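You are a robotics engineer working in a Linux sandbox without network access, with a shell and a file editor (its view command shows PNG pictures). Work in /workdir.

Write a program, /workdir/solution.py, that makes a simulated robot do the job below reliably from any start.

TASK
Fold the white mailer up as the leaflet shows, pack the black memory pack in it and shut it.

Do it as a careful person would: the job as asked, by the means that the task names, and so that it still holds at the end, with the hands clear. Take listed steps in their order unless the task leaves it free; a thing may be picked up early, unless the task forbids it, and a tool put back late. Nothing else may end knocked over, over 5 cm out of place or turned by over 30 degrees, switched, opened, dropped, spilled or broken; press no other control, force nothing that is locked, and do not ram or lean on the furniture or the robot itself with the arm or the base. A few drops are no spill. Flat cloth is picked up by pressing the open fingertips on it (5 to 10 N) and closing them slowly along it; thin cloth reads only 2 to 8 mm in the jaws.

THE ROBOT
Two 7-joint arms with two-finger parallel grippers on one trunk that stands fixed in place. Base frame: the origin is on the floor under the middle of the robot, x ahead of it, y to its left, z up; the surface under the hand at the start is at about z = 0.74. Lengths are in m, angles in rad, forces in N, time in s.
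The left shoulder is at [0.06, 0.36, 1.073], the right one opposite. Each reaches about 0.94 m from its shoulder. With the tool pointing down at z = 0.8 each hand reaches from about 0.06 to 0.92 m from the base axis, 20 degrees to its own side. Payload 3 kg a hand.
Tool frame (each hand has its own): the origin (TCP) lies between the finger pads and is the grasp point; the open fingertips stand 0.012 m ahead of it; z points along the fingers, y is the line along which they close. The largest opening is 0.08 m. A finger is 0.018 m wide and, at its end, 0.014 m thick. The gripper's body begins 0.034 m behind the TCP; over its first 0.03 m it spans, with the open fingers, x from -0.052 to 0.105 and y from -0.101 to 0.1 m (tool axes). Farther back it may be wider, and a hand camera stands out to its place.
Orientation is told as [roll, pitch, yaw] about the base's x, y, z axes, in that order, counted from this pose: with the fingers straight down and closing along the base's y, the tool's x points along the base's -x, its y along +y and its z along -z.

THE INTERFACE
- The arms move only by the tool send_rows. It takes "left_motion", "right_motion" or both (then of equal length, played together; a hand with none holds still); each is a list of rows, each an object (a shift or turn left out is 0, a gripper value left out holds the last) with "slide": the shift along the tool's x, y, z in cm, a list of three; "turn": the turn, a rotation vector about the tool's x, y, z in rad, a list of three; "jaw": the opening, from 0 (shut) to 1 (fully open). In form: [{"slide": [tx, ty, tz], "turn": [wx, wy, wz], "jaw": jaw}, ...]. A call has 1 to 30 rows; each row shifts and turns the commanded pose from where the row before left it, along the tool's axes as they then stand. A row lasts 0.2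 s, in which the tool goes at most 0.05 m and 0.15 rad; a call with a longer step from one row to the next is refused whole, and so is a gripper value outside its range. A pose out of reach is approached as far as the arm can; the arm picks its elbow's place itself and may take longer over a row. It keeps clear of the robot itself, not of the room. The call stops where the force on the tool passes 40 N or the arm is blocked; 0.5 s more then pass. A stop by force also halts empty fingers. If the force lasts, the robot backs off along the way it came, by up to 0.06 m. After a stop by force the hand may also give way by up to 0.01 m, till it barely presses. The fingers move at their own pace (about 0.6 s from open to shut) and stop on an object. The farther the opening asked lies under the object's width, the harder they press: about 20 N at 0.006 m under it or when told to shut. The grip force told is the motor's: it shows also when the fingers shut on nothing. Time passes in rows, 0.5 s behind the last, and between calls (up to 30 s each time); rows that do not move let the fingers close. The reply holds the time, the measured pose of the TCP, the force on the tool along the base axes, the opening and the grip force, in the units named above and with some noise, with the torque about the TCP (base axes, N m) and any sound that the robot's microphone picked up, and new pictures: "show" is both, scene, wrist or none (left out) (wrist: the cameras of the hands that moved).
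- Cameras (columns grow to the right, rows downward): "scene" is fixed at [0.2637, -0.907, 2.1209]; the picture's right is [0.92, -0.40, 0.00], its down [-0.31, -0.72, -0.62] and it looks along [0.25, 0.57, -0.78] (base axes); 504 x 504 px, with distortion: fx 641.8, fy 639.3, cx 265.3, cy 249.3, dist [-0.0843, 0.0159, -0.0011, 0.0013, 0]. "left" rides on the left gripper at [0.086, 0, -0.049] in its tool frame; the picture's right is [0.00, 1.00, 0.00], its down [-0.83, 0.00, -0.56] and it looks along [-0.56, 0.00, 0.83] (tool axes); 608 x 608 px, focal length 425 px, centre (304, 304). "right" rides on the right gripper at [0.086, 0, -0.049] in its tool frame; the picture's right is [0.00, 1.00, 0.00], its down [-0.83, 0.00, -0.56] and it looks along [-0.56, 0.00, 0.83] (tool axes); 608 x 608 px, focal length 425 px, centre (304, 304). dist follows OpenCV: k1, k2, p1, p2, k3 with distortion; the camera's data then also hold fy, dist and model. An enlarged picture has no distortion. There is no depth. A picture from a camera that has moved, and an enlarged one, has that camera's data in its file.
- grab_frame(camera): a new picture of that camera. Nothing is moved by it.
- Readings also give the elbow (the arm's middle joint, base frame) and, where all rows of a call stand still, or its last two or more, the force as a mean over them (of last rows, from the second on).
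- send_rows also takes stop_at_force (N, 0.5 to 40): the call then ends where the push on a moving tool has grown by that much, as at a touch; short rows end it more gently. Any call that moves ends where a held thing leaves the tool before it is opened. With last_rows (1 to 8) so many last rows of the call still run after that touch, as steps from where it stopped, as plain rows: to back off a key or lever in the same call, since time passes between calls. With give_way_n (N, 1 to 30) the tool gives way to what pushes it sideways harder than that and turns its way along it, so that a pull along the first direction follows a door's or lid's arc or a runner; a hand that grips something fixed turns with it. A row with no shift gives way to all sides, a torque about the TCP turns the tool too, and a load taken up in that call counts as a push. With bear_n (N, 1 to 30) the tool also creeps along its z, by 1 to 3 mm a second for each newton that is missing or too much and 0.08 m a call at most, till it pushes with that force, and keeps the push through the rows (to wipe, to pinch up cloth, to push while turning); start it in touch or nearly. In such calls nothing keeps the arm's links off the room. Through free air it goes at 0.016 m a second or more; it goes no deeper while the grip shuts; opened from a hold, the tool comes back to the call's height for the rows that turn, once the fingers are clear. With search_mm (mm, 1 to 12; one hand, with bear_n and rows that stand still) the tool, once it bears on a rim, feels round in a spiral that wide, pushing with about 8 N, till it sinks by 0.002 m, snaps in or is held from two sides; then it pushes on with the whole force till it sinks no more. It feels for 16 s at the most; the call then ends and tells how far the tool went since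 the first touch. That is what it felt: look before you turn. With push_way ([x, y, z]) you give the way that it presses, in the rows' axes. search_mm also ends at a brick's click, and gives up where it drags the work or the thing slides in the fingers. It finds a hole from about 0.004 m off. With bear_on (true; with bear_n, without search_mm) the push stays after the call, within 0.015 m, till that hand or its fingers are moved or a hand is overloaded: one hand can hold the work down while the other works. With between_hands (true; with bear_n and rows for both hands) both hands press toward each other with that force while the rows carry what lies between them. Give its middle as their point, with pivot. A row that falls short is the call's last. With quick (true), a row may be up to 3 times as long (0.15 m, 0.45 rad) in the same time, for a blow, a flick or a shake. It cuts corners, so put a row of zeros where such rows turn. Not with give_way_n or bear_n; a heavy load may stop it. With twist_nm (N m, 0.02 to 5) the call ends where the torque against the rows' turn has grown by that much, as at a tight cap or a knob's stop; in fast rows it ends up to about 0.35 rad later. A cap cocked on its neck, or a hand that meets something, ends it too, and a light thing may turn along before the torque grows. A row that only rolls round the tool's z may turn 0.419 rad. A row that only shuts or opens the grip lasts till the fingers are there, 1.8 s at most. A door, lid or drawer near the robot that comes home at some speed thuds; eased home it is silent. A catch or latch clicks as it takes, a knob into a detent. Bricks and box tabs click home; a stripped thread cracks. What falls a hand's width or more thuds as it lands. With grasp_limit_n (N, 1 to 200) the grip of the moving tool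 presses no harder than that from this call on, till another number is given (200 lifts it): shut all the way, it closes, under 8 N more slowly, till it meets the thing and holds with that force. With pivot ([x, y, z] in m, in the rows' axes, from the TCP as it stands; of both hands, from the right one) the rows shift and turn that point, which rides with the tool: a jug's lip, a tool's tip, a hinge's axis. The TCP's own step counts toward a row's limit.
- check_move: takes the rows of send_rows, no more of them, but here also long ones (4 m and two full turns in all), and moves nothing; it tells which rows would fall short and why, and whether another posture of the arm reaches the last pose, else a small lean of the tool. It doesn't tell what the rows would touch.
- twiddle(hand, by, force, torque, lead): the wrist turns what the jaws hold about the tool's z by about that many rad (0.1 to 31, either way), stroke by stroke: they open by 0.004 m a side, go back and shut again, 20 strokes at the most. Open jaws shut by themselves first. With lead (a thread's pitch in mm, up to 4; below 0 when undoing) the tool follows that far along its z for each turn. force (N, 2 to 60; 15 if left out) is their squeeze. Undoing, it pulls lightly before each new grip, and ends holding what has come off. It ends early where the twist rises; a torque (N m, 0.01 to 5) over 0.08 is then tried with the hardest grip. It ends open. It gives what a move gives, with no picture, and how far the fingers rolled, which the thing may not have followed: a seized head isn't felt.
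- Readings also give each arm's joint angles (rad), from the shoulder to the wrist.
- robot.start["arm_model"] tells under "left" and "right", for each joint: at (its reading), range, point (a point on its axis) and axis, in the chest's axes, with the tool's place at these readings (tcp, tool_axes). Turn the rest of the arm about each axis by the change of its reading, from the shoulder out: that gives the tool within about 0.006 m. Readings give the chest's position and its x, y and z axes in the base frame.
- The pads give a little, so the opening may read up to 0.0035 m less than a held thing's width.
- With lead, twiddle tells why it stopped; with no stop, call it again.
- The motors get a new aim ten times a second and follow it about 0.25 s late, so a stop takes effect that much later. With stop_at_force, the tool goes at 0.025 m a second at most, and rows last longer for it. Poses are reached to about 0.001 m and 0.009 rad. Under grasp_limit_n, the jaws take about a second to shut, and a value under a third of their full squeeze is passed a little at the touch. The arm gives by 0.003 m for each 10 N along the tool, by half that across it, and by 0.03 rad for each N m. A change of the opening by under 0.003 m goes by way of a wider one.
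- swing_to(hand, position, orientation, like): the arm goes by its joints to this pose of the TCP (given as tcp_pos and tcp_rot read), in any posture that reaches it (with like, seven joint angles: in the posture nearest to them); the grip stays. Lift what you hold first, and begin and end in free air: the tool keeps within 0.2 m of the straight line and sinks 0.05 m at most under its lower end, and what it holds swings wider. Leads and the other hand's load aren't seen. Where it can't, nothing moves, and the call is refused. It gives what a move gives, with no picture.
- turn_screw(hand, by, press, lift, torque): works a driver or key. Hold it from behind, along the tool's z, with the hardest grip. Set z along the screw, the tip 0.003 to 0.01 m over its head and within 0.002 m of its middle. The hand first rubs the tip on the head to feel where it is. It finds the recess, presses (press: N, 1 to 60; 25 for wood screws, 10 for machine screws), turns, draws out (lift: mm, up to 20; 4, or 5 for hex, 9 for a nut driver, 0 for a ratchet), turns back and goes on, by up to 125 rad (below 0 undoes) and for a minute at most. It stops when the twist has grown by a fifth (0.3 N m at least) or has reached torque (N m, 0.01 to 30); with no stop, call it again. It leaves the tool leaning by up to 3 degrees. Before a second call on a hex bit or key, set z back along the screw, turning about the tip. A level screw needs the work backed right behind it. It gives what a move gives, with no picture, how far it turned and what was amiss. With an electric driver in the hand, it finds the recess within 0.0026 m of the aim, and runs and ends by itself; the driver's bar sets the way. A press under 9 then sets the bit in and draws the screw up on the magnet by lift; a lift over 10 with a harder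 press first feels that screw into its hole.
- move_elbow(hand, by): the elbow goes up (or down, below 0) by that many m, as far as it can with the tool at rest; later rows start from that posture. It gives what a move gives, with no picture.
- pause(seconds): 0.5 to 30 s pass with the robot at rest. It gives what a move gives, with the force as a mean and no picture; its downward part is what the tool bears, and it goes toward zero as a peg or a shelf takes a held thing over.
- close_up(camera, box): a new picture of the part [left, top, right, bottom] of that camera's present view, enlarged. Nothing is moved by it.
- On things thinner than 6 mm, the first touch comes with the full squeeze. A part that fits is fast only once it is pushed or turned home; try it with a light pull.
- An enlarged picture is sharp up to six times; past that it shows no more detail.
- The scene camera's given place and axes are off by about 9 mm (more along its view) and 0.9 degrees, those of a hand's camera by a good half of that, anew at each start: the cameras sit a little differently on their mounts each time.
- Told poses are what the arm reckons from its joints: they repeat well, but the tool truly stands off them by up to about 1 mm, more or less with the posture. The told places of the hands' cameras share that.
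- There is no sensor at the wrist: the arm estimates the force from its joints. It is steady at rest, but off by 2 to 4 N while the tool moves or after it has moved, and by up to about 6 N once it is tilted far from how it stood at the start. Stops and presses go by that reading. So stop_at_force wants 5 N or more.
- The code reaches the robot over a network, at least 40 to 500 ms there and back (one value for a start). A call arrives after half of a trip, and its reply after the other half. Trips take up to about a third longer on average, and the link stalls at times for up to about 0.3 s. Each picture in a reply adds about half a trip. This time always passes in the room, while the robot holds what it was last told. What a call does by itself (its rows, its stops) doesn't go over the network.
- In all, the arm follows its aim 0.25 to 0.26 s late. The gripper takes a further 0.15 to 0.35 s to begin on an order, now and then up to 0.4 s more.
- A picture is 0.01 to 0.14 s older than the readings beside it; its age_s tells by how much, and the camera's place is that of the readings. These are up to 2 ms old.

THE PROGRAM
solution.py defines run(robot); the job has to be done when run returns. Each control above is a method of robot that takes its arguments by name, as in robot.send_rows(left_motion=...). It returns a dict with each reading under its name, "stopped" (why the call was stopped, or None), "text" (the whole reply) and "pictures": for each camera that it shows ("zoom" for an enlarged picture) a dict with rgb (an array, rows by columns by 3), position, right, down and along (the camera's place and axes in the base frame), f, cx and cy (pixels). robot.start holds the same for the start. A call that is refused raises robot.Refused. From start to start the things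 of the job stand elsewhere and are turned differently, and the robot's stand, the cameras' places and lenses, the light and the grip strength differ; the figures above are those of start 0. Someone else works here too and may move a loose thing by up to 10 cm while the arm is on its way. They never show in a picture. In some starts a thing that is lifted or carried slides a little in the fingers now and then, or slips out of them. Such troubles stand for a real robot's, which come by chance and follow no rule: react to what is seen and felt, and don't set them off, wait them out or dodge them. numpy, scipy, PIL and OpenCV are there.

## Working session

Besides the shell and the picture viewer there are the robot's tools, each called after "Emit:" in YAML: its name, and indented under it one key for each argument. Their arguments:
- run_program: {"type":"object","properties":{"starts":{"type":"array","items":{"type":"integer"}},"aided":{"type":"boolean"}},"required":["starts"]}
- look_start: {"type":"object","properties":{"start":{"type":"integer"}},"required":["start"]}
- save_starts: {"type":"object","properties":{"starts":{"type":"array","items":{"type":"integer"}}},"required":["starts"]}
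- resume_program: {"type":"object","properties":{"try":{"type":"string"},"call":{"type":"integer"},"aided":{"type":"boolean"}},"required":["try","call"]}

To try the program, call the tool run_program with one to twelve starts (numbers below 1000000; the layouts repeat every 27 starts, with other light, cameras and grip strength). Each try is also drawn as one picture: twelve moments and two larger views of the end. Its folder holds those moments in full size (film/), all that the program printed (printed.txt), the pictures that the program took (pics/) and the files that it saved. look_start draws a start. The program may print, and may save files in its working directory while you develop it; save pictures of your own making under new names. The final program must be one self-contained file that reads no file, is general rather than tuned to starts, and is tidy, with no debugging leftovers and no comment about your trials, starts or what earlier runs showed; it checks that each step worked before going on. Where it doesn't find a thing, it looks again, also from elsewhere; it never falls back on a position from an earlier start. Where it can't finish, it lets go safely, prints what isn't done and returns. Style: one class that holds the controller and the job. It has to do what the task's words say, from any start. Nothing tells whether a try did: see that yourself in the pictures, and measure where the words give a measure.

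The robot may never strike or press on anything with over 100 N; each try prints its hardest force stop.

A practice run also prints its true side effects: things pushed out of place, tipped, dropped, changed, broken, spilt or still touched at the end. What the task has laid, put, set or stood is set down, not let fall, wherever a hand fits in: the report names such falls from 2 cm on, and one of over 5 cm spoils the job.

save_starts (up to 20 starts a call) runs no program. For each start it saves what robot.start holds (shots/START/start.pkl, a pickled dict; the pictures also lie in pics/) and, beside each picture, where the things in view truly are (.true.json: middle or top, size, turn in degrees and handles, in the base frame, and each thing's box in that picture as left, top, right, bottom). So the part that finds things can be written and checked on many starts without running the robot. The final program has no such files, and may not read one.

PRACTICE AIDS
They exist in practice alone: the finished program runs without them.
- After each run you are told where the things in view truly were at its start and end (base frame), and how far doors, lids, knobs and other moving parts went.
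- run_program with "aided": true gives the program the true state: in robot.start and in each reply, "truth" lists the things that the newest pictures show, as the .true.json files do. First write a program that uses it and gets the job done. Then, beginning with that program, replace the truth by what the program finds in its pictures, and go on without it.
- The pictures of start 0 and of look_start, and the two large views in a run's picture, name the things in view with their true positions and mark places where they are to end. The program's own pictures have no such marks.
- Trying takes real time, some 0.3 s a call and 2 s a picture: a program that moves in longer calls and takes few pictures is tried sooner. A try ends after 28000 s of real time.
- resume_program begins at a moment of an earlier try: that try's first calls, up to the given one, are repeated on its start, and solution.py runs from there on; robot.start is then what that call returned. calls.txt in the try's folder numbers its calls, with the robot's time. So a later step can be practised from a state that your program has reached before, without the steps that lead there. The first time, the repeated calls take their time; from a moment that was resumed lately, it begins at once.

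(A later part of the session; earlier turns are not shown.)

```bash
cd /workdir; for s in 20 5 9 13; do echo == $s; grep -v "pack \[\|set_pack_down" runs/042_start$s/log.txt | grep -v "confirm" | cut -c1-200 | sed 's/; the commanded.*//; s/ tilt 0//' | head -50; done; grep -h confirm runs/042_start{20,5}/log.txt | tr -s ' ' | tr '\n' ';'
```

```text
== 20
[29] cal True [0.99, 0.99, 0.99, 0.99, 0.99, 1.0] [-0.8  2.2  0. ] err [-0.1  0.6  0.2] | 
site [ 543. -161.] edge 326.0 lid 493.0
[65] 103s  [ 470.  -134.1 -112.8] [0.99] clicks 0 err [-1.  -0.1  0.2] | 
   [73] turn_blank:786 stopped in row 14 (left hand): JOLT at 40 N 
   [74] turn_blank:786 stopped in row 5 (left hand): JOLT at 40 N 
   [75] turn_blank:786 stopped in row 3 (left hand): JOLT at 40 N 
[84] 133s  [ 542.  -160.8 -168.2] [0.99] clicks 0 err [ 0.   0.2 -0.2] | 
[104] cal True [0.98, 0.98, 0.98, 0.98, 0.99, 0.98] [0.5 2.5 0. ] err [ 0.5  0.2 -0.4] | 
[135] 230s Raising the front wall [ 543. -168. -169.] [0.97] clicks 0 err [-0. -0.  0.] | front 85/85 fe+ -7/-9
[148] 252s Turning the mailer [ 491.6 -162.1 -135.4] [0.97] clicks 0 err [ 0.6 -0.1 -0.4] | 
[175] 310s Raising the back wall [ 489.3 -159.2 -136. ] [0.94] clicks 0 err [ 0.3 -0.2 -0. ] | back 88/87
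[189] 333s Turning the mailer [ 540.3 -161.6  -90.4] [0.96] clicks 0 err [ 0.3  0.4 -0.4] | fe+ -7/-9
[212] 385s Folding the ears in [ 538.8 -161.8  -90.6] [0.98] clicks 0 err [-0.2  0.2 -0.6] | fe+ 87/87 be+ 84/83
[235] 440s Folding the ears in [ 537.4 -161.9  -90.6] [0.99] clicks 0 err [-0.6  1.1 -0.6] | fe- 90/89 be- 87/86
[259] 484s Raising a side flap [ 537.4 -164.6  -90.7] [0.98] clicks 0 err [0.4 0.4 0.3] | o- 42/41
   [270] roll_inner_wall:1007 stopped in row 3 (left hand): the held thing left the tool
   [273] roll_inner_wall:1007 stopped in row 3 (left hand): the held thing left the tool
   [276] roll_inner_wall:1007 stopped in row 3 (left hand): the held thing left the tool
   [281] lock_side_wall:1014 heard: click, click
[294] 542s Building a side wall [ 537.7 -166.5  -90.9] [0.98] clicks 2 err [0.7 0.5 0.1] | o- 89/89 t- 90/86 i- 90/93
[318] 585s Raising a side flap [ 536.2 -166.8  -91.3] [0.95] clicks 2 err [ 0.2  0.2 -0.3] | o+ 42/42 t- 90/86 i- 90/93
   [330] roll_inner_wall:1007 stopped in row 3 (right hand): the held thing left the tool
   [332] roll_inner_wall:1007 stopped in row 1 (right hand): the held thing left the tool
   [336] lock_side_wall:1012 heard: click, click
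[351] 642s Building a side wall [ 536.2 -165.2  -91.2] [0.97] clicks 2 err [ 0.2  0.8 -0.2] | o+ 90/89 i+ 90/88 t- 90/86 i- 90/93
[372] 674s Putting the pack in [ 536.1 -165.2  -91.3] [0.97] clicks 2 err [ 0.1  0.8 -0.3] | i+ 90/88 t- 90/86 i- 90/93
[401] 727s Folding a wing in [ 535.1 -165.6  -90.9] [0.97] clicks 2 err [0.1 0.4 0.1] | i+ 90/88 w+ 94/93 t- 90/86 i- 90/93
[425] 773s Folding a wing in [ 534.9 -165.8  -91.2] [0.97] clicks 2 err [-0.1  0.2 -0.2] | i+ 90/88 t- 90/86 i- 90/93 w- 90/89
[439] 799s Turning the mailer [ 547.2 -161.1 -179.7] [0.96] clicks 2 err [ 1.2 -0.1  0.3] | i+ 90/88 t- 90/86
   peek[454] shut_lid:1112 err [0.2 0.9 0.3] | lid 0/36 tuck 56/113 i+ 90/88 t- 90/86 i- 90/93
   peek[457] shut_lid:1114 err [0.2 0.9 0.3] | lid 0/33 tuck 56/114 i+ 90/88 t- 90/86 i- 90/93
   peek[460] shut_lid:1114 err [0.2 0.9 0.3] | lid 0/30 tuck 56/115 i+ 90/88 t- 90/86 i- 90/93
   [461] shut_lid:1114 stopped in row 2 (left hand): the held thing left the tool
   peek[464] shut_lid:1114 err [ 1.2 -0.1  0.3] | lid 0/33 tuck 56/115 i+ 90/88 t- 90/86 i- 90/93
   peek[467] shut_lid:1114 err [ 1.2 -2.1  0.3] | lid 0/37 tuck 56/122 i+ 90/88 t- 90/86 i- 90/93
   [468] shut_lid:1114 stopped in row 2 (left hand): the held thing left the tool
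   peek[471] shut_lid:1114 err [ 1.2 -4.1  0.3] | lid 0/39 tuck 56/130 i+ 90/88 t- 90/86 i- 90/93
   peek[474] shut_lid:1115 err [ 1.2 -0.1  0.3] | lid 0/70 tuck 56/127 t- 90/86 i- 90/93
   peek[477] shut_lid:1116 err [ 1.2 -0.1  0.3] | lid 0/72 tuck 56/112 t- 90/86 i- 90/93
   peek[480] shut_lid:1117 err [ 1.2 -2.1 -0.7] | lid 0/75 tuck 56/101 t- 90/86 i- 90/93
   peek[483] shut_lid:1118 err [  1.2 -10.1  -0.7] | lid 0/75 tuck 56/101 t- 90/86 i- 90/93
   peek[486] shut_lid:1119 err [  1.2 -10.1  -0.7] | lid 0/91 tuck 56/89 t- 90/86 i- 90/93
   peek[490] shut_lid:1121 err [  1.2 -10.1  -0.7] | lid 0/91 tuck 56/89 i+ 90/88 t- 90/86 i- 90/93
[496] 879s Shutting the lid [ 546.4 -151.2 -179.1] [1.0] clicks 2 err [ 0.4 -0.2 -0.1] | lid 90/91 i+ 90/88 t- 90/86
The mailer is folded, packed and shut.
== 5
[29] cal True [0.98, 0.98, 0.98, 0.98, 0.98, 0.98] [-1.3  1.   0. ] err [-0.4  0.9 -0.1] | 
site [ 550. -213.] edge 326.0 lid 569.0
[64] 122s  [ 538.3 -197.9 -168.7] [0.98] clicks 0 err [-0.7  0.1 -0.7] | 
[84] cal True [0.99, 0.98, 0.99, 0.98, 0.99, 0.98] [-1.7  0.6  0. ] err [-0.3  0.1 -0.6] | 
   [95] raise_front_wall:890 stopped in row 6 (right hand): JOLT at 40 N 
   [103] raise_front_wall:898 stopped in row 2 (right hand): JOLT at 40 N 
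[118] 240s Raising the front wall [ 541.  -201.8 -168.7] [0.94] clicks 0 err [-0.   0.2  0.3] | front 85/85 fe+ -7/-8
[131] 267s Turning the mailer [ 548.6 -213.3 -135. ] [0.95] clicks 0 err [-0.4  0.7 -0. ] | fe+ -7/-8
[158] 335s Raising the back wall [ 546.9 -209.5 -136.2] [0.91] clicks 0 err [-0.1  0.5 -0.2] | back 88/88
[171] 362s Turning the mailer [ 549.2 -214.7  -89.8] [0.94] clicks 0 err [-0.8  0.3  0.2] | 
[194] 422s Folding the ears in [ 549.1 -214.4  -89.9] [0.97] clicks 0 err [-0.9  0.6  0.1] | fe+ 89/89 be+ 82/81
[217] 486s Folding the ears in [ 547.8 -214.8  -90. ] [0.97] clicks 0 err [-0.2  0.2 -0. ] | fe- 88/86 be- 86/86
[241] 539s Raising a side flap [ 547.3 -216.8  -90.3] [0.97] clicks 0 err [-0.7  0.2 -0.3] | fe- 88/86 o- 43/41
   [254] roll_inner_wall:1007 stopped in row 3 (left hand): the held thing left the tool
[281] 621s Building a side wall [ 546.9 -217.9  -90.4] [0.98] clicks 0 err [-0.1  0.1 -0.4] | fe- 90/86 be- 90/86 o- 41/41 t- 46/42 i- 62/66
   [292] roll_inner_wall:1004 stopped in row 10 (left hand): JOLT at 43 N 
Building a side wall: a move was stopped: stopped in row 10 (left hand): the force on the tool passed its limit at 43 N (the readings are from after the stop)
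   [294] let_go:1151 stopped in row 5 (left hand): JOLT at 44 N 
Drawing the left hand back: a move was stopped: stopped in row 5 (left hand): the force on the tool passed its limit at 44 N (the readings are from after the stop)
[303] 672s Building a side wall [ 544.3 -249.   -90.7] [0.63, 0.96] clicks 0 err [-0.7  1.   0.3] | fe- 90/86 be- 90/86 o- 52/52 t- 47/42 i- 62/66
   [314] roll_inner_wall:1004 stopped in row 9 (left hand): JOLT at 40 N 
   [316] roll_inner_wall:1004 stopped in row 8 (left hand): JOLT at 40 N 
   [318] roll_inner_wall:1004 stopped in row 7 (left hand): JOLT at 42 N 
Building a side wall: a move was stopped: stopped in row 7 (left hand): the force on the tool passed its limit at 42 N (the readings are from after the stop)
   [320] let_go:1151 stopped in row 5 (left hand): JOLT at 40 N 
   [323] let_go:1151 stopped in row 5 (left hand): JOLT at 43 N 
Drawing the left hand back: a move was stopped: stopped in row 5 (left hand): the force on the tool passed its limit at 43 N (the readings are from after the stop)
[333] 744s Building a side wall [ 547.4 -277.4  -90.8] [0.96] clicks 0 err [-0.6  0.6  0.2] | fe- 90/86 be- 90/86 o- 52/52 t- 47/42 i- 61/66
   [344] roll_inner_wall:1004 stopped in row 10 (left hand): JOLT at 40 N 
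   [346] roll_inner_wall:1004 stopped in row 7 (left hand): JOLT at 45 N 
Building a side wall: a move was stopped: stopped in row 7 (left hand): the force on the tool passed its limit at 45 N (the readings are from after the stop)
   [349] let_go:1151 stopped in row 5 (left hand): JOLT at 42 N 
Drawing the left hand back: a move was stopped: stopped in row 5 (left hand): the force on the tool passed its limit at 42 N (the readings are from after the stop)
[357] 802s Building a side wall [ 549.5 -304.6  -90.9] [0.97] clicks 0 err [-0.5  0.4  0.1] | fe- 90/86 be- 90/86 o- 51/52 t- 48/42 i- 61/66
The job is not done: Building a side wall did not work.
== 9
[29] cal True [0.98, 0.98, 1.0, 0.98, 0.98, 0.98] [1.6 1.8 0. ] err [ 1.4  0.4 -0.4] | 
site [511. -65.] edge 374.0 lid 585.0
[65] 122s  [ 444.5  -36.7 -111.4] [1.0] clicks 0 err [ 1.5  1.3 -0.4] | 
[82] 158s  [ 510.1  -65.6 -168. ] [0.98] clicks 0 err [ 2.1  0.4 -0. ] | 
[102] cal True [0.98, 0.98, 0.98, 0.98, 0.98, 0.98] [3.  1.2 0. ] err [ 1.9 -0.2 -0.1] | 
[132] 277s Raising the front wall [ 510.2  -70.4 -168. ] [0.91] clicks 0 err [ 1.2  0.6 -0. ] | front 86/86
[147] 307s Turning the mailer [ 509.9  -63.8 -135.3] [0.96] clicks 0 err [ 0.9  0.2 -0.3] | 
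[174] 375s Raising the back wall [ 509.   -61.9 -135.4] [0.92] clicks 0 err [2.  0.1 0.6] | back 88/87 fe+ -13/-11 be+ -11/-14
[188] 403s Turning the mailer [507.8 -63.7 -90.1] [0.93] clicks 0 err [ 0.8  1.3 -0.1] | 
[211] 465s Folding the ears in [505.1 -63.5 -90.1] [0.96] clicks 0 err [ 0.1  1.5 -0.1] | fe+ 85/84 be+ 85/84
[234] 530s Folding the ears in [505.8 -64.2 -90.8] [0.95] clicks 0 err [0.8 0.8 0.2] | fe- 88/91 be- 83/81
[258] 583s Raising a side flap [506.6 -65.7 -91.3] [0.95] clicks 0 err [ 0.6  1.3 -0.3] | o- 42/41
   [273] lock_side_wall:1013 stopped in row 6 (left hand): JOLT at 42 N 
Building a side wall: a move was stopped: stopped in row 6 (left hand): the force on the tool passed its limit at 42 N (the readings are from after the stop)
[291] 664s Building a side wall [505.7 -66.7 -91.9] [0.91] clicks 0 err [0.7 1.3 0.1] | fe- 92/89 o- 40/41 t- 45/31 i- 62/52
   [302] roll_inner_wall:1004 stopped in row 8 (left hand): JOLT at 44 N 
Building a side wall: a move was stopped: stopped in row 8 (left hand): the force on the tool passed its limit at 44 N (the readings are from after the stop)
   [304] let_go:1151 stopped in row 5 (left hand): JOLT at 42 N 
Drawing the left hand back: a move was stopped: stopped in row 5 (left hand): the force on the tool passed its limit at 42 N (the readings are from after the stop)
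[313] 716s Building a side wall [505.  -94.2 -91.8] [0.93] clicks 0 err [-0.   0.8  0.2] | fe- 92/89 o- 51/52 t- 46/40 i- 62/65
   [324] roll_inner_wall:1004 stopped in row 8 (left hand): JOLT at 40 N 
   [326] roll_inner_wall:1004 stopped in row 6 (left hand): JOLT at 47 N 
Building a side wall: a move was stopped: stopped in row 6 (left hand): the force on the tool passed its limit at 47 N (the readings are from after the stop)
   [328] let_go:1151 stopped in row 5 (left hand): JOLT at 41 N 
Drawing the left hand back: a move was stopped: stopped in row 5 (left hand): the force on the tool passed its limit at 41 N (the readings are from after the stop)
[337] 771s Building a side wall [ 506.2 -115.7  -91. ] [0.96] clicks 0 err [0.2 1.3 0. ] | fe- 92/90 o- 52/52 t- 46/39 i- 60/65
   [348] roll_inner_wall:1004 stopped in row 8 (left hand): JOLT at 42 N 
Building a side wall: a move was stopped: stopped in row 8 (left hand): the force on the tool passed its limit at 42 N (the readings are from after the stop)
   [350] let_go:1151 stopped in row 5 (left hand): JOLT at 42 N 
Drawing the left hand back: a move was stopped: stopped in row 5 (left hand): the force on the tool passed its limit at 42 N (the readings are from after the stop)
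[359] 824s Building a side wall [ 509.4 -143.5  -90.5] [0.94] clicks 0 err [ 0.4  0.5 -0.5] | fe- 92/90 o- 52/52 t- 47/40 i- 60/65
The job is not done: Building a side wall did not work.
== 13
[29] cal True [0.98, 0.98, 0.99, 0.98, 0.98, 0.98] [-0.6 -1.8  0. ] err [-1.  -0.5  0.7] | 
site [ 555. -213.] edge 470.0 lid 649.0
[65] 106s  [ 561.8 -207.7 -169.9] [0.98] clicks 0 err [-0.2 -0.7  0.1] | 
[85] cal True [0.98, 0.98, 0.98, 0.98, 0.98, 0.97] [-0.9 -2.1  0. ] err [-1.  -1.1  0.3] | 
[116] 208s Raising the front wall [ 563.9 -211.1 -169.3] [0.91] clicks 0 err [-1.1 -1.1  0.7] | front 84/84
[129] 232s Turning the mailer [ 554.4 -210.3 -134.7] [0.94] clicks 0 err [-0.6 -0.3  0.3] | 
[156] 295s Raising the back wall [ 551.4 -208.1 -135.7] [0.89] clicks 0 err [-1.6 -1.1  0.3] | back 87/87
[169] 318s Turning the mailer [ 554.4 -213.3  -89.8] [0.99] clicks 0 err [-0.6 -1.3  0.2] | 
[192] 374s Folding the ears in [ 555.3 -211.6  -89.2] [0.99] clicks 0 err [-0.7 -1.6  0.8] | fe+ 89/87 be+ 82/79
[215] 431s Folding the ears in [ 554.1 -210.8  -89.1] [0.99] clicks 0 err [-0.9 -0.8 -0.1] | fe- 86/85 be- 84/84
[239] 479s Raising a side flap [ 553.2 -212.8  -88.5] [0.98] clicks 0 err [-1.8 -0.8  0.5] | fe+ 89/87 o- 42/41
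[277] 551s Building a side wall [ 552.2 -211.7  -87.8] [0.99] clicks 0 err [-0.8 -0.7  0.2] | fe- 89/85 be- 90/84 o- 42/41 t- 47/41 i- 62/67
   [288] roll_inner_wall:1004 stopped in row 10 (left hand): JOLT at 41 N 
Building a side wall: a move was stopped: stopped in row 10 (left hand): the force on the tool passed its limit at 41 N (the readings are from after the stop)
   [290] let_go:1151 stopped in row 5 (left hand): JOLT at 40 N 
[303] 610s Building a side wall [ 549.6 -212.9  -87.1] [0.97] clicks 0 err [-1.4 -0.9 -0.1] | fe- 89/85 be- 90/84 o- 51/51 t- 46/41 i- 62/67
   [314] roll_inner_wall:1004 stopped in row 10 (left hand): JOLT at 42 N 
Building a side wall: a move was stopped: stopped in row 10 (left hand): the force on the tool passed its limit at 42 N (the readings are from after the stop)
   [316] let_go:1151 stopped in row 5 (left hand): JOLT at 43 N 
Drawing the left hand back: a move was stopped: stopped in row 5 (left hand): the force on the tool passed its limit at 43 N (the readings are from after the stop)
[326] 657s Building a side wall [ 554.  -242.2  -85.6] [0.95] clicks 0 err [-1.  -0.2  0.4] | fe- 89/85 be- 90/84 o- 52/52 t- 47/41 i- 62/67
   [337] roll_inner_wall:1004 stopped in row 10 (left hand): JOLT at 42 N 
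Building a side wall: a move was stopped: stopped in row 10 (left hand): the force on the tool passed its limit at 42 N (the readings are from after the stop)
   [339] let_go:1151 stopped in row 5 (left hand): JOLT at 40 N 
[352] 718s Building a side wall [ 551.4 -242.3  -85. ] [0.99] clicks 0 err [-0.6 -0.3  0. ] | fe- 89/85 be- 90/84 o- 51/51 t- 46/41 i- 63/67
The job is not done: Building a side wall did not work.
 confirm[52] r139 w16 [-0.3 -0.2 0.2]; confirm[69] r186 w1 [ 1. -0.7 0.1]; confirm[108] r31 w0 [ 0.2 -0.8 -0.7]; confirm[138] r19 w0 [-0.4 0.8 0.5]; confirm[153] r125 w12 [ 0. -1.1 0.6]; confirm[178] r20 w0 [-1.2 0. 0.1]; confirm[192] r22 w0 [-0.8 -1.6 0.1]; confirm[215] r28 w1 [-1.2 -0.7 0.8]; confirm[238] r28 w2 [-1.5 0.5 0.9]; confirm[262] r27 w1 [-1.4 0.3 0.6]; confirm[297] r20 w0 [ 0.8 -0.3 0.6]; confirm[321] r33 w2 [ 0.3 -0.4 0.5]; confirm[379] r0 w1 [0. 0. 0.]; confirm[404] r20 w5 [-0.4 -1.8 -0.1]; confirm[428] r0 w0 [0. 0. 0.]; confirm[442] r45 w0 [-2.1 -0.8 -0.4]; confirm[52] r118 w1 [ 0.5 -0.6 0.6]; confirm[88] r35 w0 [-0.2 -1.8 -0.6]; confirm[121] r20 w0 [-2.2 -0.2 0.3]; confirm[136] r133 w13 [-0.2 -1.3 0.5]; confirm[161] r21 w0 [-1.1 -1.6 0.4]; confirm[174] r26 w0 [-0.3 -1. 0.1]; confirm[197] r33 w0 [-1. -0.1 0.6]; confirm[220] r32 w1 [-1.2 -0.5 0.6]; confirm[244] r31 w1 [-0.8 -0.5 0.6]; confirm[284] r33 w0 [-0.9 -0.7 0.6]; confirm[306] r31 w1 [-1. -0.7 0.7]; confirm[336] r32 w1 [-1. -0.7 0.6];
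```

```bash
cd /workdir; wc -l src/*.py; cat src/0head.py src/1ctl.py
```

```text
  147 src/0head.py
  178 src/1ctl.py
  250 src/2see.py
  252 src/3place.py
  308 src/4fold.py
   91 src/5job.py
 1226 total
"""Fold the white mailer up, pack the black memory pack in it and shut it.

Lengths are in mm and angles in degrees. The mailer's frame has its origin under the middle of the
bottom panel, u along the long side, v toward the lid and z up. One hand works (A) while the other
holds (B). The steps are written for a right-hand worker; with side = -1 they run mirrored.
"""
import re
from itertools import groupby

import cv2
import numpy as np
from scipy.spatial.transform import Rotation

TABLE = 740.0
CARD = 3.0
TIP = 12.1
CORNER = 8.7
CAMERA = (86, 0, -49)
FINGERS_DOWN = np.diag([-1.0, 1.0, -1.0])
PACK_HEIGHT = 26.0
CELL = 4.0
HANDS = ('left', 'right')
YAW_FRONT, YAW_BACK, YAW_SIDES, YAW_LID = -168, -135, -90, -180
CORNER_PAIRS = (((146.3, 54), (-146.3, -54)), ((146.3, -54), (-146.3, 54)),
                ((146.3, -54), (-82.5, 213)), ((-146.3, -54), (82.5, 213)))


def sin(a):
    return np.sin(np.radians(a))


def cos(a):
    return np.cos(np.radians(a))


def wrap(a, period=360):
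    return (a + period / 2) % period - period / 2


def heading(v):
    return np.degrees(np.arctan2(v[1], v[0]))


def turned(vector):
    """Rotation matrix of a rotation vector in degrees."""
    return cv2.Rodrigues(np.radians(np.array(vector, float)))[0]


def twist(pose):
    """Rotation vector of a pose, in degrees."""
    return Rotation.from_matrix(pose[:3, :3]).as_rotvec(degrees=True)


def frame(point, rotation):
    pose = np.eye(4)
    pose[:3, :3], pose[:3, 3] = rotation, point
    return pose


def shifted(pose, x=0, y=0, z=0):
    return frame((x, y, z), np.eye(3)) @ pose


def on_table(x, y, yaw):
    return frame((x, y, TABLE), turned((0, 0, yaw)))


def carried(pose, points):
    return np.asarray(points, float) @ pose[:3, :3].T + pose[:3, 3]


def hand(point, camera, lean_u=0, lean_v=0, at=(0, 0, TIP)):
    """Tool pose with its point `at` on `point`, its camera side toward the heading `camera`
    and its top leaning toward +u and +v."""
    rotation = turned((-lean_v, lean_u, 0)) @ turned((0, 0, camera - 180)) @ FINGERS_DOWN
    return frame(np.array(point, float) - rotation @ np.array(at, float), rotation)


def tips(first, second, lean=0):
    """Tool pose with one corner of each fingertip on a point, leaning toward the camera side."""
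    first, second = np.array(first, float), np.array(second, float)
    y = (second - first) / np.linalg.norm(second - first)
    z = y * y[2] - (0, 0, 1)
    z /= np.linalg.norm(z)
    rotation = np.c_[np.cross(y, z), y, z] @ turned((0, -lean, 0))
    return frame((first + second) / 2 - rotation @ (-CORNER, 0, TIP), rotation)


def die_cut():
    """The flat mailer: panel -> (parent, point on its crease, way out from the crease, outline).
    Panels at +u are marked +, those at -u are marked -."""
    def rectangle(u0, u1, v0, v1):
        return np.array([(u0, v0), (u1, v0), (u1, v1), (u0, v1)], float)

    ear = np.array([(90, 59.5), (139, 59.5), (142.7, 63.5), (142.7, 92), (117.5, 106), (90, 107.7)])
    wing = np.array([(82, 112.5), (89, 113.2), (96.2, 117), (104.5, 124.2), (111.8, 133.2), (116.8, 141),
                     (126, 158.2), (126, 197.5), (82.8, 213)])
    tuck = np.array([(77.2, 219.2)] + [(56.2 + 21 * cos(a), 245 + 21 * sin(a)) for a in range(0, 91, 18)])
    inner = np.array([(153.2, -54), (205, -51), (205, 51), (153.2, 54)])
    panels = {
        'bottom': (None, None, None, rectangle(-93.2, 93.2, -56.5, 56.5)),
        'front': ('bottom', (0, -56.5), (0, -1), rectangle(-90.5, 90.5, -109.5, -56.5)),
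        'back': ('bottom', (0, 56.5), (0, 1), rectangle(-90.5, 90.5, 56.5, 109.6)),
        'lid': ('back', (0, 109.6), (0, 1), rectangle(-82.5, 82.5, 109.6, 219.2)),
        'tuck': ('lid', (0, 219.2), (0, 1), np.r_[tuck, tuck[::-1] * (-1, 1)])}
    for mark, s in (('+', 1), ('-', -1)):
        for name, parent, u, outline in (
                ('front ear', 'front', 90, ear * (1, -1)),
                ('back ear', 'back', 90, ear),
                ('outer', 'bottom', 93.2, rectangle(93.2, 146.3, -58.2, 58.2)),
                ('top', 'outer+', 146.3, rectangle(146.3, 153.2, -54, 54)),
                ('inner', 'top+', 153.2, inner),
                ('wing', 'lid', 82, wing)):
            panels[name + mark] = (parent.replace('+', mark), (s * u, 0), (s, 0), outline * (s, 1))
    return panels


def within(outline, points, margin=0.0):
    """Which of the points lie within the convex hull of an outline."""
    hull = cv2.convexHull(outline.astype(np.float32))[:, 0]
    along = np.roll(hull, -1, axis=0) - hull
    inward = np.c_[-along[:, 1], along[:, 0]] / np.linalg.norm(along, axis=1)[:, None]
    return (points @ inward.T - (hull * inward).sum(axis=1) > -margin).all(axis=-1)


def rims():
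    """Points round all panels: the panel's number, the flat place, the way out, and whether the card is cut there."""
    numbers, points, ways = [], [], []
    for number, (*_, outline) in enumerate(PANELS.values()):
        sense = np.sign(cv2.contourArea(outline.astype(np.float32), True))
        for a, b in zip(outline, np.roll(outline, -1, axis=0)):
            length = np.linalg.norm(b - a)
            count = int(length // 4.5)
            numbers += [number] * count
            points += [a + (b - a) * (i + 0.5) / count for i in range(count)]
            ways += [(b - a)[::-1] * (sense, -sense) / length] * count
    numbers, points, ways = np.array(numbers), np.array(points), np.array(ways)
    joined = [within(outline, points + 0.3 * ways) & (numbers != number) & ('wing' not in name or np.abs(points[:, 0]) < 83)
              for number, (name, (*_, outline)) in enumerate(PANELS.items())]
    return numbers, points, ways, ~np.any(joined, axis=0)


PANELS = die_cut()
RIM_PANEL, RIM_POINT, RIM_WAY, RIM_CUT = rims()


class MailerJob:
    """The two-arm controller, the seeing and the job."""

    def __init__(self, robot):
        self.robot = robot
        self.read = dict(robot.start)
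        self.mounts = {name: np.zeros(6) for name in HANDS}
        self.offsets = {name: np.zeros(3) for name in HANDS}
        self.aims = {name: self.measured(name) for name in HANDS}
        self.trails = {name: [] for name in HANDS}
        self.place = np.zeros(3)
        self.folds = dict.fromkeys(PANELS, 0.0)
        self.site = None
        self.table_edge = None
        self.lid_room = None
        self.side = 1
        self.clicks = 0
        self.deadline = self.read['clock'] + 2400

    # ------------------------------------------------------------------ moving, in the base frame

    def measured(self, name):
        rotation = Rotation.from_euler('xyz', self.read[name + '_tcp_rot']).as_matrix() @ FINGERS_DOWN
        return frame(np.array(self.read[name + '_tcp_pos']) * 1000 + self.offsets[name], rotation)

    def opening(self, name):
        return self.read[name + '_opening'] * 1000

    def call(self, control, **arguments):
        if self.read['clock'] > self.deadline:
            self.deadline += 600
            raise TimeoutError('it takes too long')
        try:
            reply = getattr(self.robot, control)(**arguments)
        except self.robot.Refused as refusal:
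            raise RuntimeError(f'a move was refused: {refusal}') from None
        self.read.update(reply)
        self.clicks += sum(line.count('click') for line in reply['text'].split('\n') if 'heard' in line)
        return reply

    def wait(self, seconds):
        self.call('pause', seconds=seconds)

    def send(self, poses, jaws, **options):
        """One call that leads the hands through these poses, a row for each."""
        motions = {}
        for name, path in poses.items():
            motions[name + '_motion'] = rows = []
            for start, end in zip([self.aims[name], *path], path):
                move = np.linalg.inv(start) @ end
                rows.append({'slide': (move[:3, 3] / 10).tolist(), 'turn': np.radians(twist(move)).tolist()})
                if jaws.get(name) is not None:
                    rows[-1]['jaw'] = float(jaws[name]) / 80
        reply = self.call('send_rows', **motions, **options)
        short = 'out of reach' in reply['text']
        for name, path in poses.items():
            self.aims[name] = self.measured(name) if reply['stopped'] or short else path[-1]
        return reply['stopped'], short

    def follow(self, paths, jaws=None, step=40, turn=7, carrying=False, tries=6, **options):
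        """Lead the hands through their poses together, by rows of at most `step` mm and `turn` degrees.
        Tells whether they got there: a touch asked for, or losing what is carried, ends it early.
        After a mere jolt, the holder bears on again and the move goes on."""
        dense = {name: [self.aims[name]] for name in paths}
        for i in range(max(map(len, paths.values()))):
            legs = {name: (dense[name][-1], np.linalg.inv(dense[name][-1]) @ path[min(i, len(path) - 1)])
                    for name, path in paths.items()}
            count = int(np.ceil(max(max(np.linalg.norm(move[:3, 3]) / step, np.linalg.norm(twist(move)) / turn, 1) - 1e-6
                                    for _, move in legs.values())))
            for name, (start, move) in legs.items():
                dense[name] += [start @ frame(move[:3, 3] * share, turned(twist(move) * share))
                                for share in np.arange(1, count + 1) / count]
        for first in range(1, len(next(iter(dense.values()))), 30):
            still = {name: (self.aims[name], self.read[name + '_force'][2]) for name in HANDS if name not in paths}
            stopped, short = self.send({name: path[first:first + 30] for name, path in dense.items()}, jaws or {}, **options)
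            if short:
                raise RuntimeError('a pose was out of reach')
            done = first + (int(re.search(r'row (\d+)', stopped + ' row 1').group(1)) - 1 if stopped else 30)
            for name, path in dense.items():
                self.trails[name] += [(pose, self.opening(name)) for pose in path[first:done]]
            if not stopped:
                continue
            for name, (aim, push) in still.items():
                if np.linalg.norm((aim - self.measured(name))[:3, 3]) > 1.5 and self.read[name + '_force'][2] < push - 4:
                    self.aims[name] = self.measured(name)
                    self.follow({name: [aim]}, step=3, tries=2)
            force = re.search(r'passed its limit\D*(\d+)', stopped)
            if not force and ('stop_at_force' in options or carrying):
                return False
            if tries == 0 or (force and int(force.group(1)) > 40):
                raise RuntimeError(f'a move was stopped: {stopped}')
            rest = {name: path[done:] for name, path in dense.items()}
            return self.follow(rest, jaws, step, turn, carrying, tries - 1, **options)
        return True

    @staticmethod
    def lean_and_roll(name, pose):
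        """Place, lean and roll of a pose. The roll is counted so that it never passes the wrist's stop."""
        top = -pose[:3, 2]
        axis = np.cross((0, 0, 1), top)
        lean = axis / max(np.linalg.norm(axis), 1e-9) * np.degrees(np.arccos(np.clip(top[2], -1, 1)))
        mirror = 1 if name == 'right' else -1
        stop = heading((pose[0, 3] - 60, mirror * pose[1, 3] + 360)) + 45
        roll = mirror * heading(turned(-lean) @ pose[:3, 0])
        return np.r_[pose[:3, 3], lean, mirror * ((roll - stop) % 360 + stop)]

    def swing(self, paths, jaws=None, carrying=False):
        """Travel through free air, rolling the wrists round their free side."""
        length = max(map(len, paths.values()))
        stations = {name: np.array([self.lean_and_roll(name, pose)
                                    for pose in [self.aims[name], *path, *[path[-1]] * (length - len(path))]])
                    for name, path in paths.items()}
        dense = {name: [] for name in paths}
        for i in range(length):
            legs = [path[i + 1] - path[i] for path in stations.values()]
            count = int(np.ceil(max(max(np.linalg.norm(leg[:3]) / 45, np.linalg.norm(leg[3:]) / 7.5, 1) for leg in legs)))
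            for name, path in stations.items():
                dense[name] += [frame(q[:3], turned(q[3:6]) @ turned((0, 0, q[6] - 180)) @ FINGERS_DOWN)
                                for q in np.linspace(path[i], path[i + 1], count + 1)[1:]]
        arrived = self.follow(dense, jaws, step=48, turn=8.4, carrying=carrying)
        self.trails.update({name: [(self.aims[name], self.opening(name))] for name in paths})
        return arrived

    def straighten(self, name):
        """In free air: bring an elbow that has wandered back over the line from shoulder to hand."""
        angles = self.read[name + '_joint angles']
        if abs(angles[2]) > 0.2:
            pose = shifted(self.aims[name], *-self.offsets[name])
            wrist = carried(pose, (0, 0, -210))
            azimuth = np.radians(heading((wrist[0] - 60, 360 + wrist[1] * (1 if name == 'right' else -1))))
            self.call('swing_to', hand=name, position=(pose[:3, 3] / 1000).tolist(),
                      orientation=Rotation.from_matrix(pose[:3, :3] @ FINGERS_DOWN).as_euler('xyz').tolist(),
                      like=[azimuth, 0.1, 0, angles[3], 0, angles[5], angles[6]])

    def raised(self, name, height):
        pose = self.aims[name]
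        return shifted(pose, z=max(0, TABLE + height - pose[2, 3]))

    def standby(self, name):
        """Where a hand waits, well to its own side of the work."""
        middle = self.place[1] if self.site is None else self.site[1]
        if name == 'left':
            return hand((470, middle + 360, TABLE + 260), 160)
        return hand((470, max(middle - 330, -560), TABLE + 260), 200)

    # ------------------------------------------------------------------ moving, in the mailer's frame

    def hand_of(self, role):
        return 'right' if (role == 'A') == (self.side > 0) else 'left'

    def in_room(self, pose):
        return on_table(*self.place) @ np.diag([self.side, 1, 1, 1.0]) @ pose @ np.diag([1, self.side, 1, 1.0])

    def aim(self, role):
        pose = np.linalg.inv(on_table(*self.place)) @ self.aims[self.hand_of(role)]
        return np.diag([self.side, 1, 1, 1.0]) @ pose @ np.diag([1, self.side, 1, 1.0])

    def force(self, role):
        return np.array(self.read[self.hand_of(role) + '_force']) @ on_table(*self.place)[:3, :3] * (self.side, 1, 1)

    def go(self, role, *poses, jaw=None, **options):
        name = self.hand_of(role)
        return self.follow({name: [self.in_room(pose) for pose in poses]}, {name: jaw}, **options)

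    def travel(self, role, *poses, jaw=None, carrying=False):
        name = self.hand_of(role)
        return self.swing({name: [self.in_room(pose) for pose in poses]}, {name: jaw}, carrying)

    def grip(self, role, jaw, rows=4):
        return self.go(role, *[self.aim(role)] * rows, jaw=jaw)

    def press(self, role, pose, newtons):
        """Come down on a touching pose and bear on it with no sideways load."""
        self.go(role, shifted(pose, z=3), step=20)
        free = self.force(role)
        self.go(role, shifted(pose, z=-0.29 * newtons), step=2)
        for _ in range(2):
            x, y, z = self.force(role) - free
            self.go(role, shifted(self.aim(role), x / 5, y / 5, (z - newtons) / 2.6), step=2)
```

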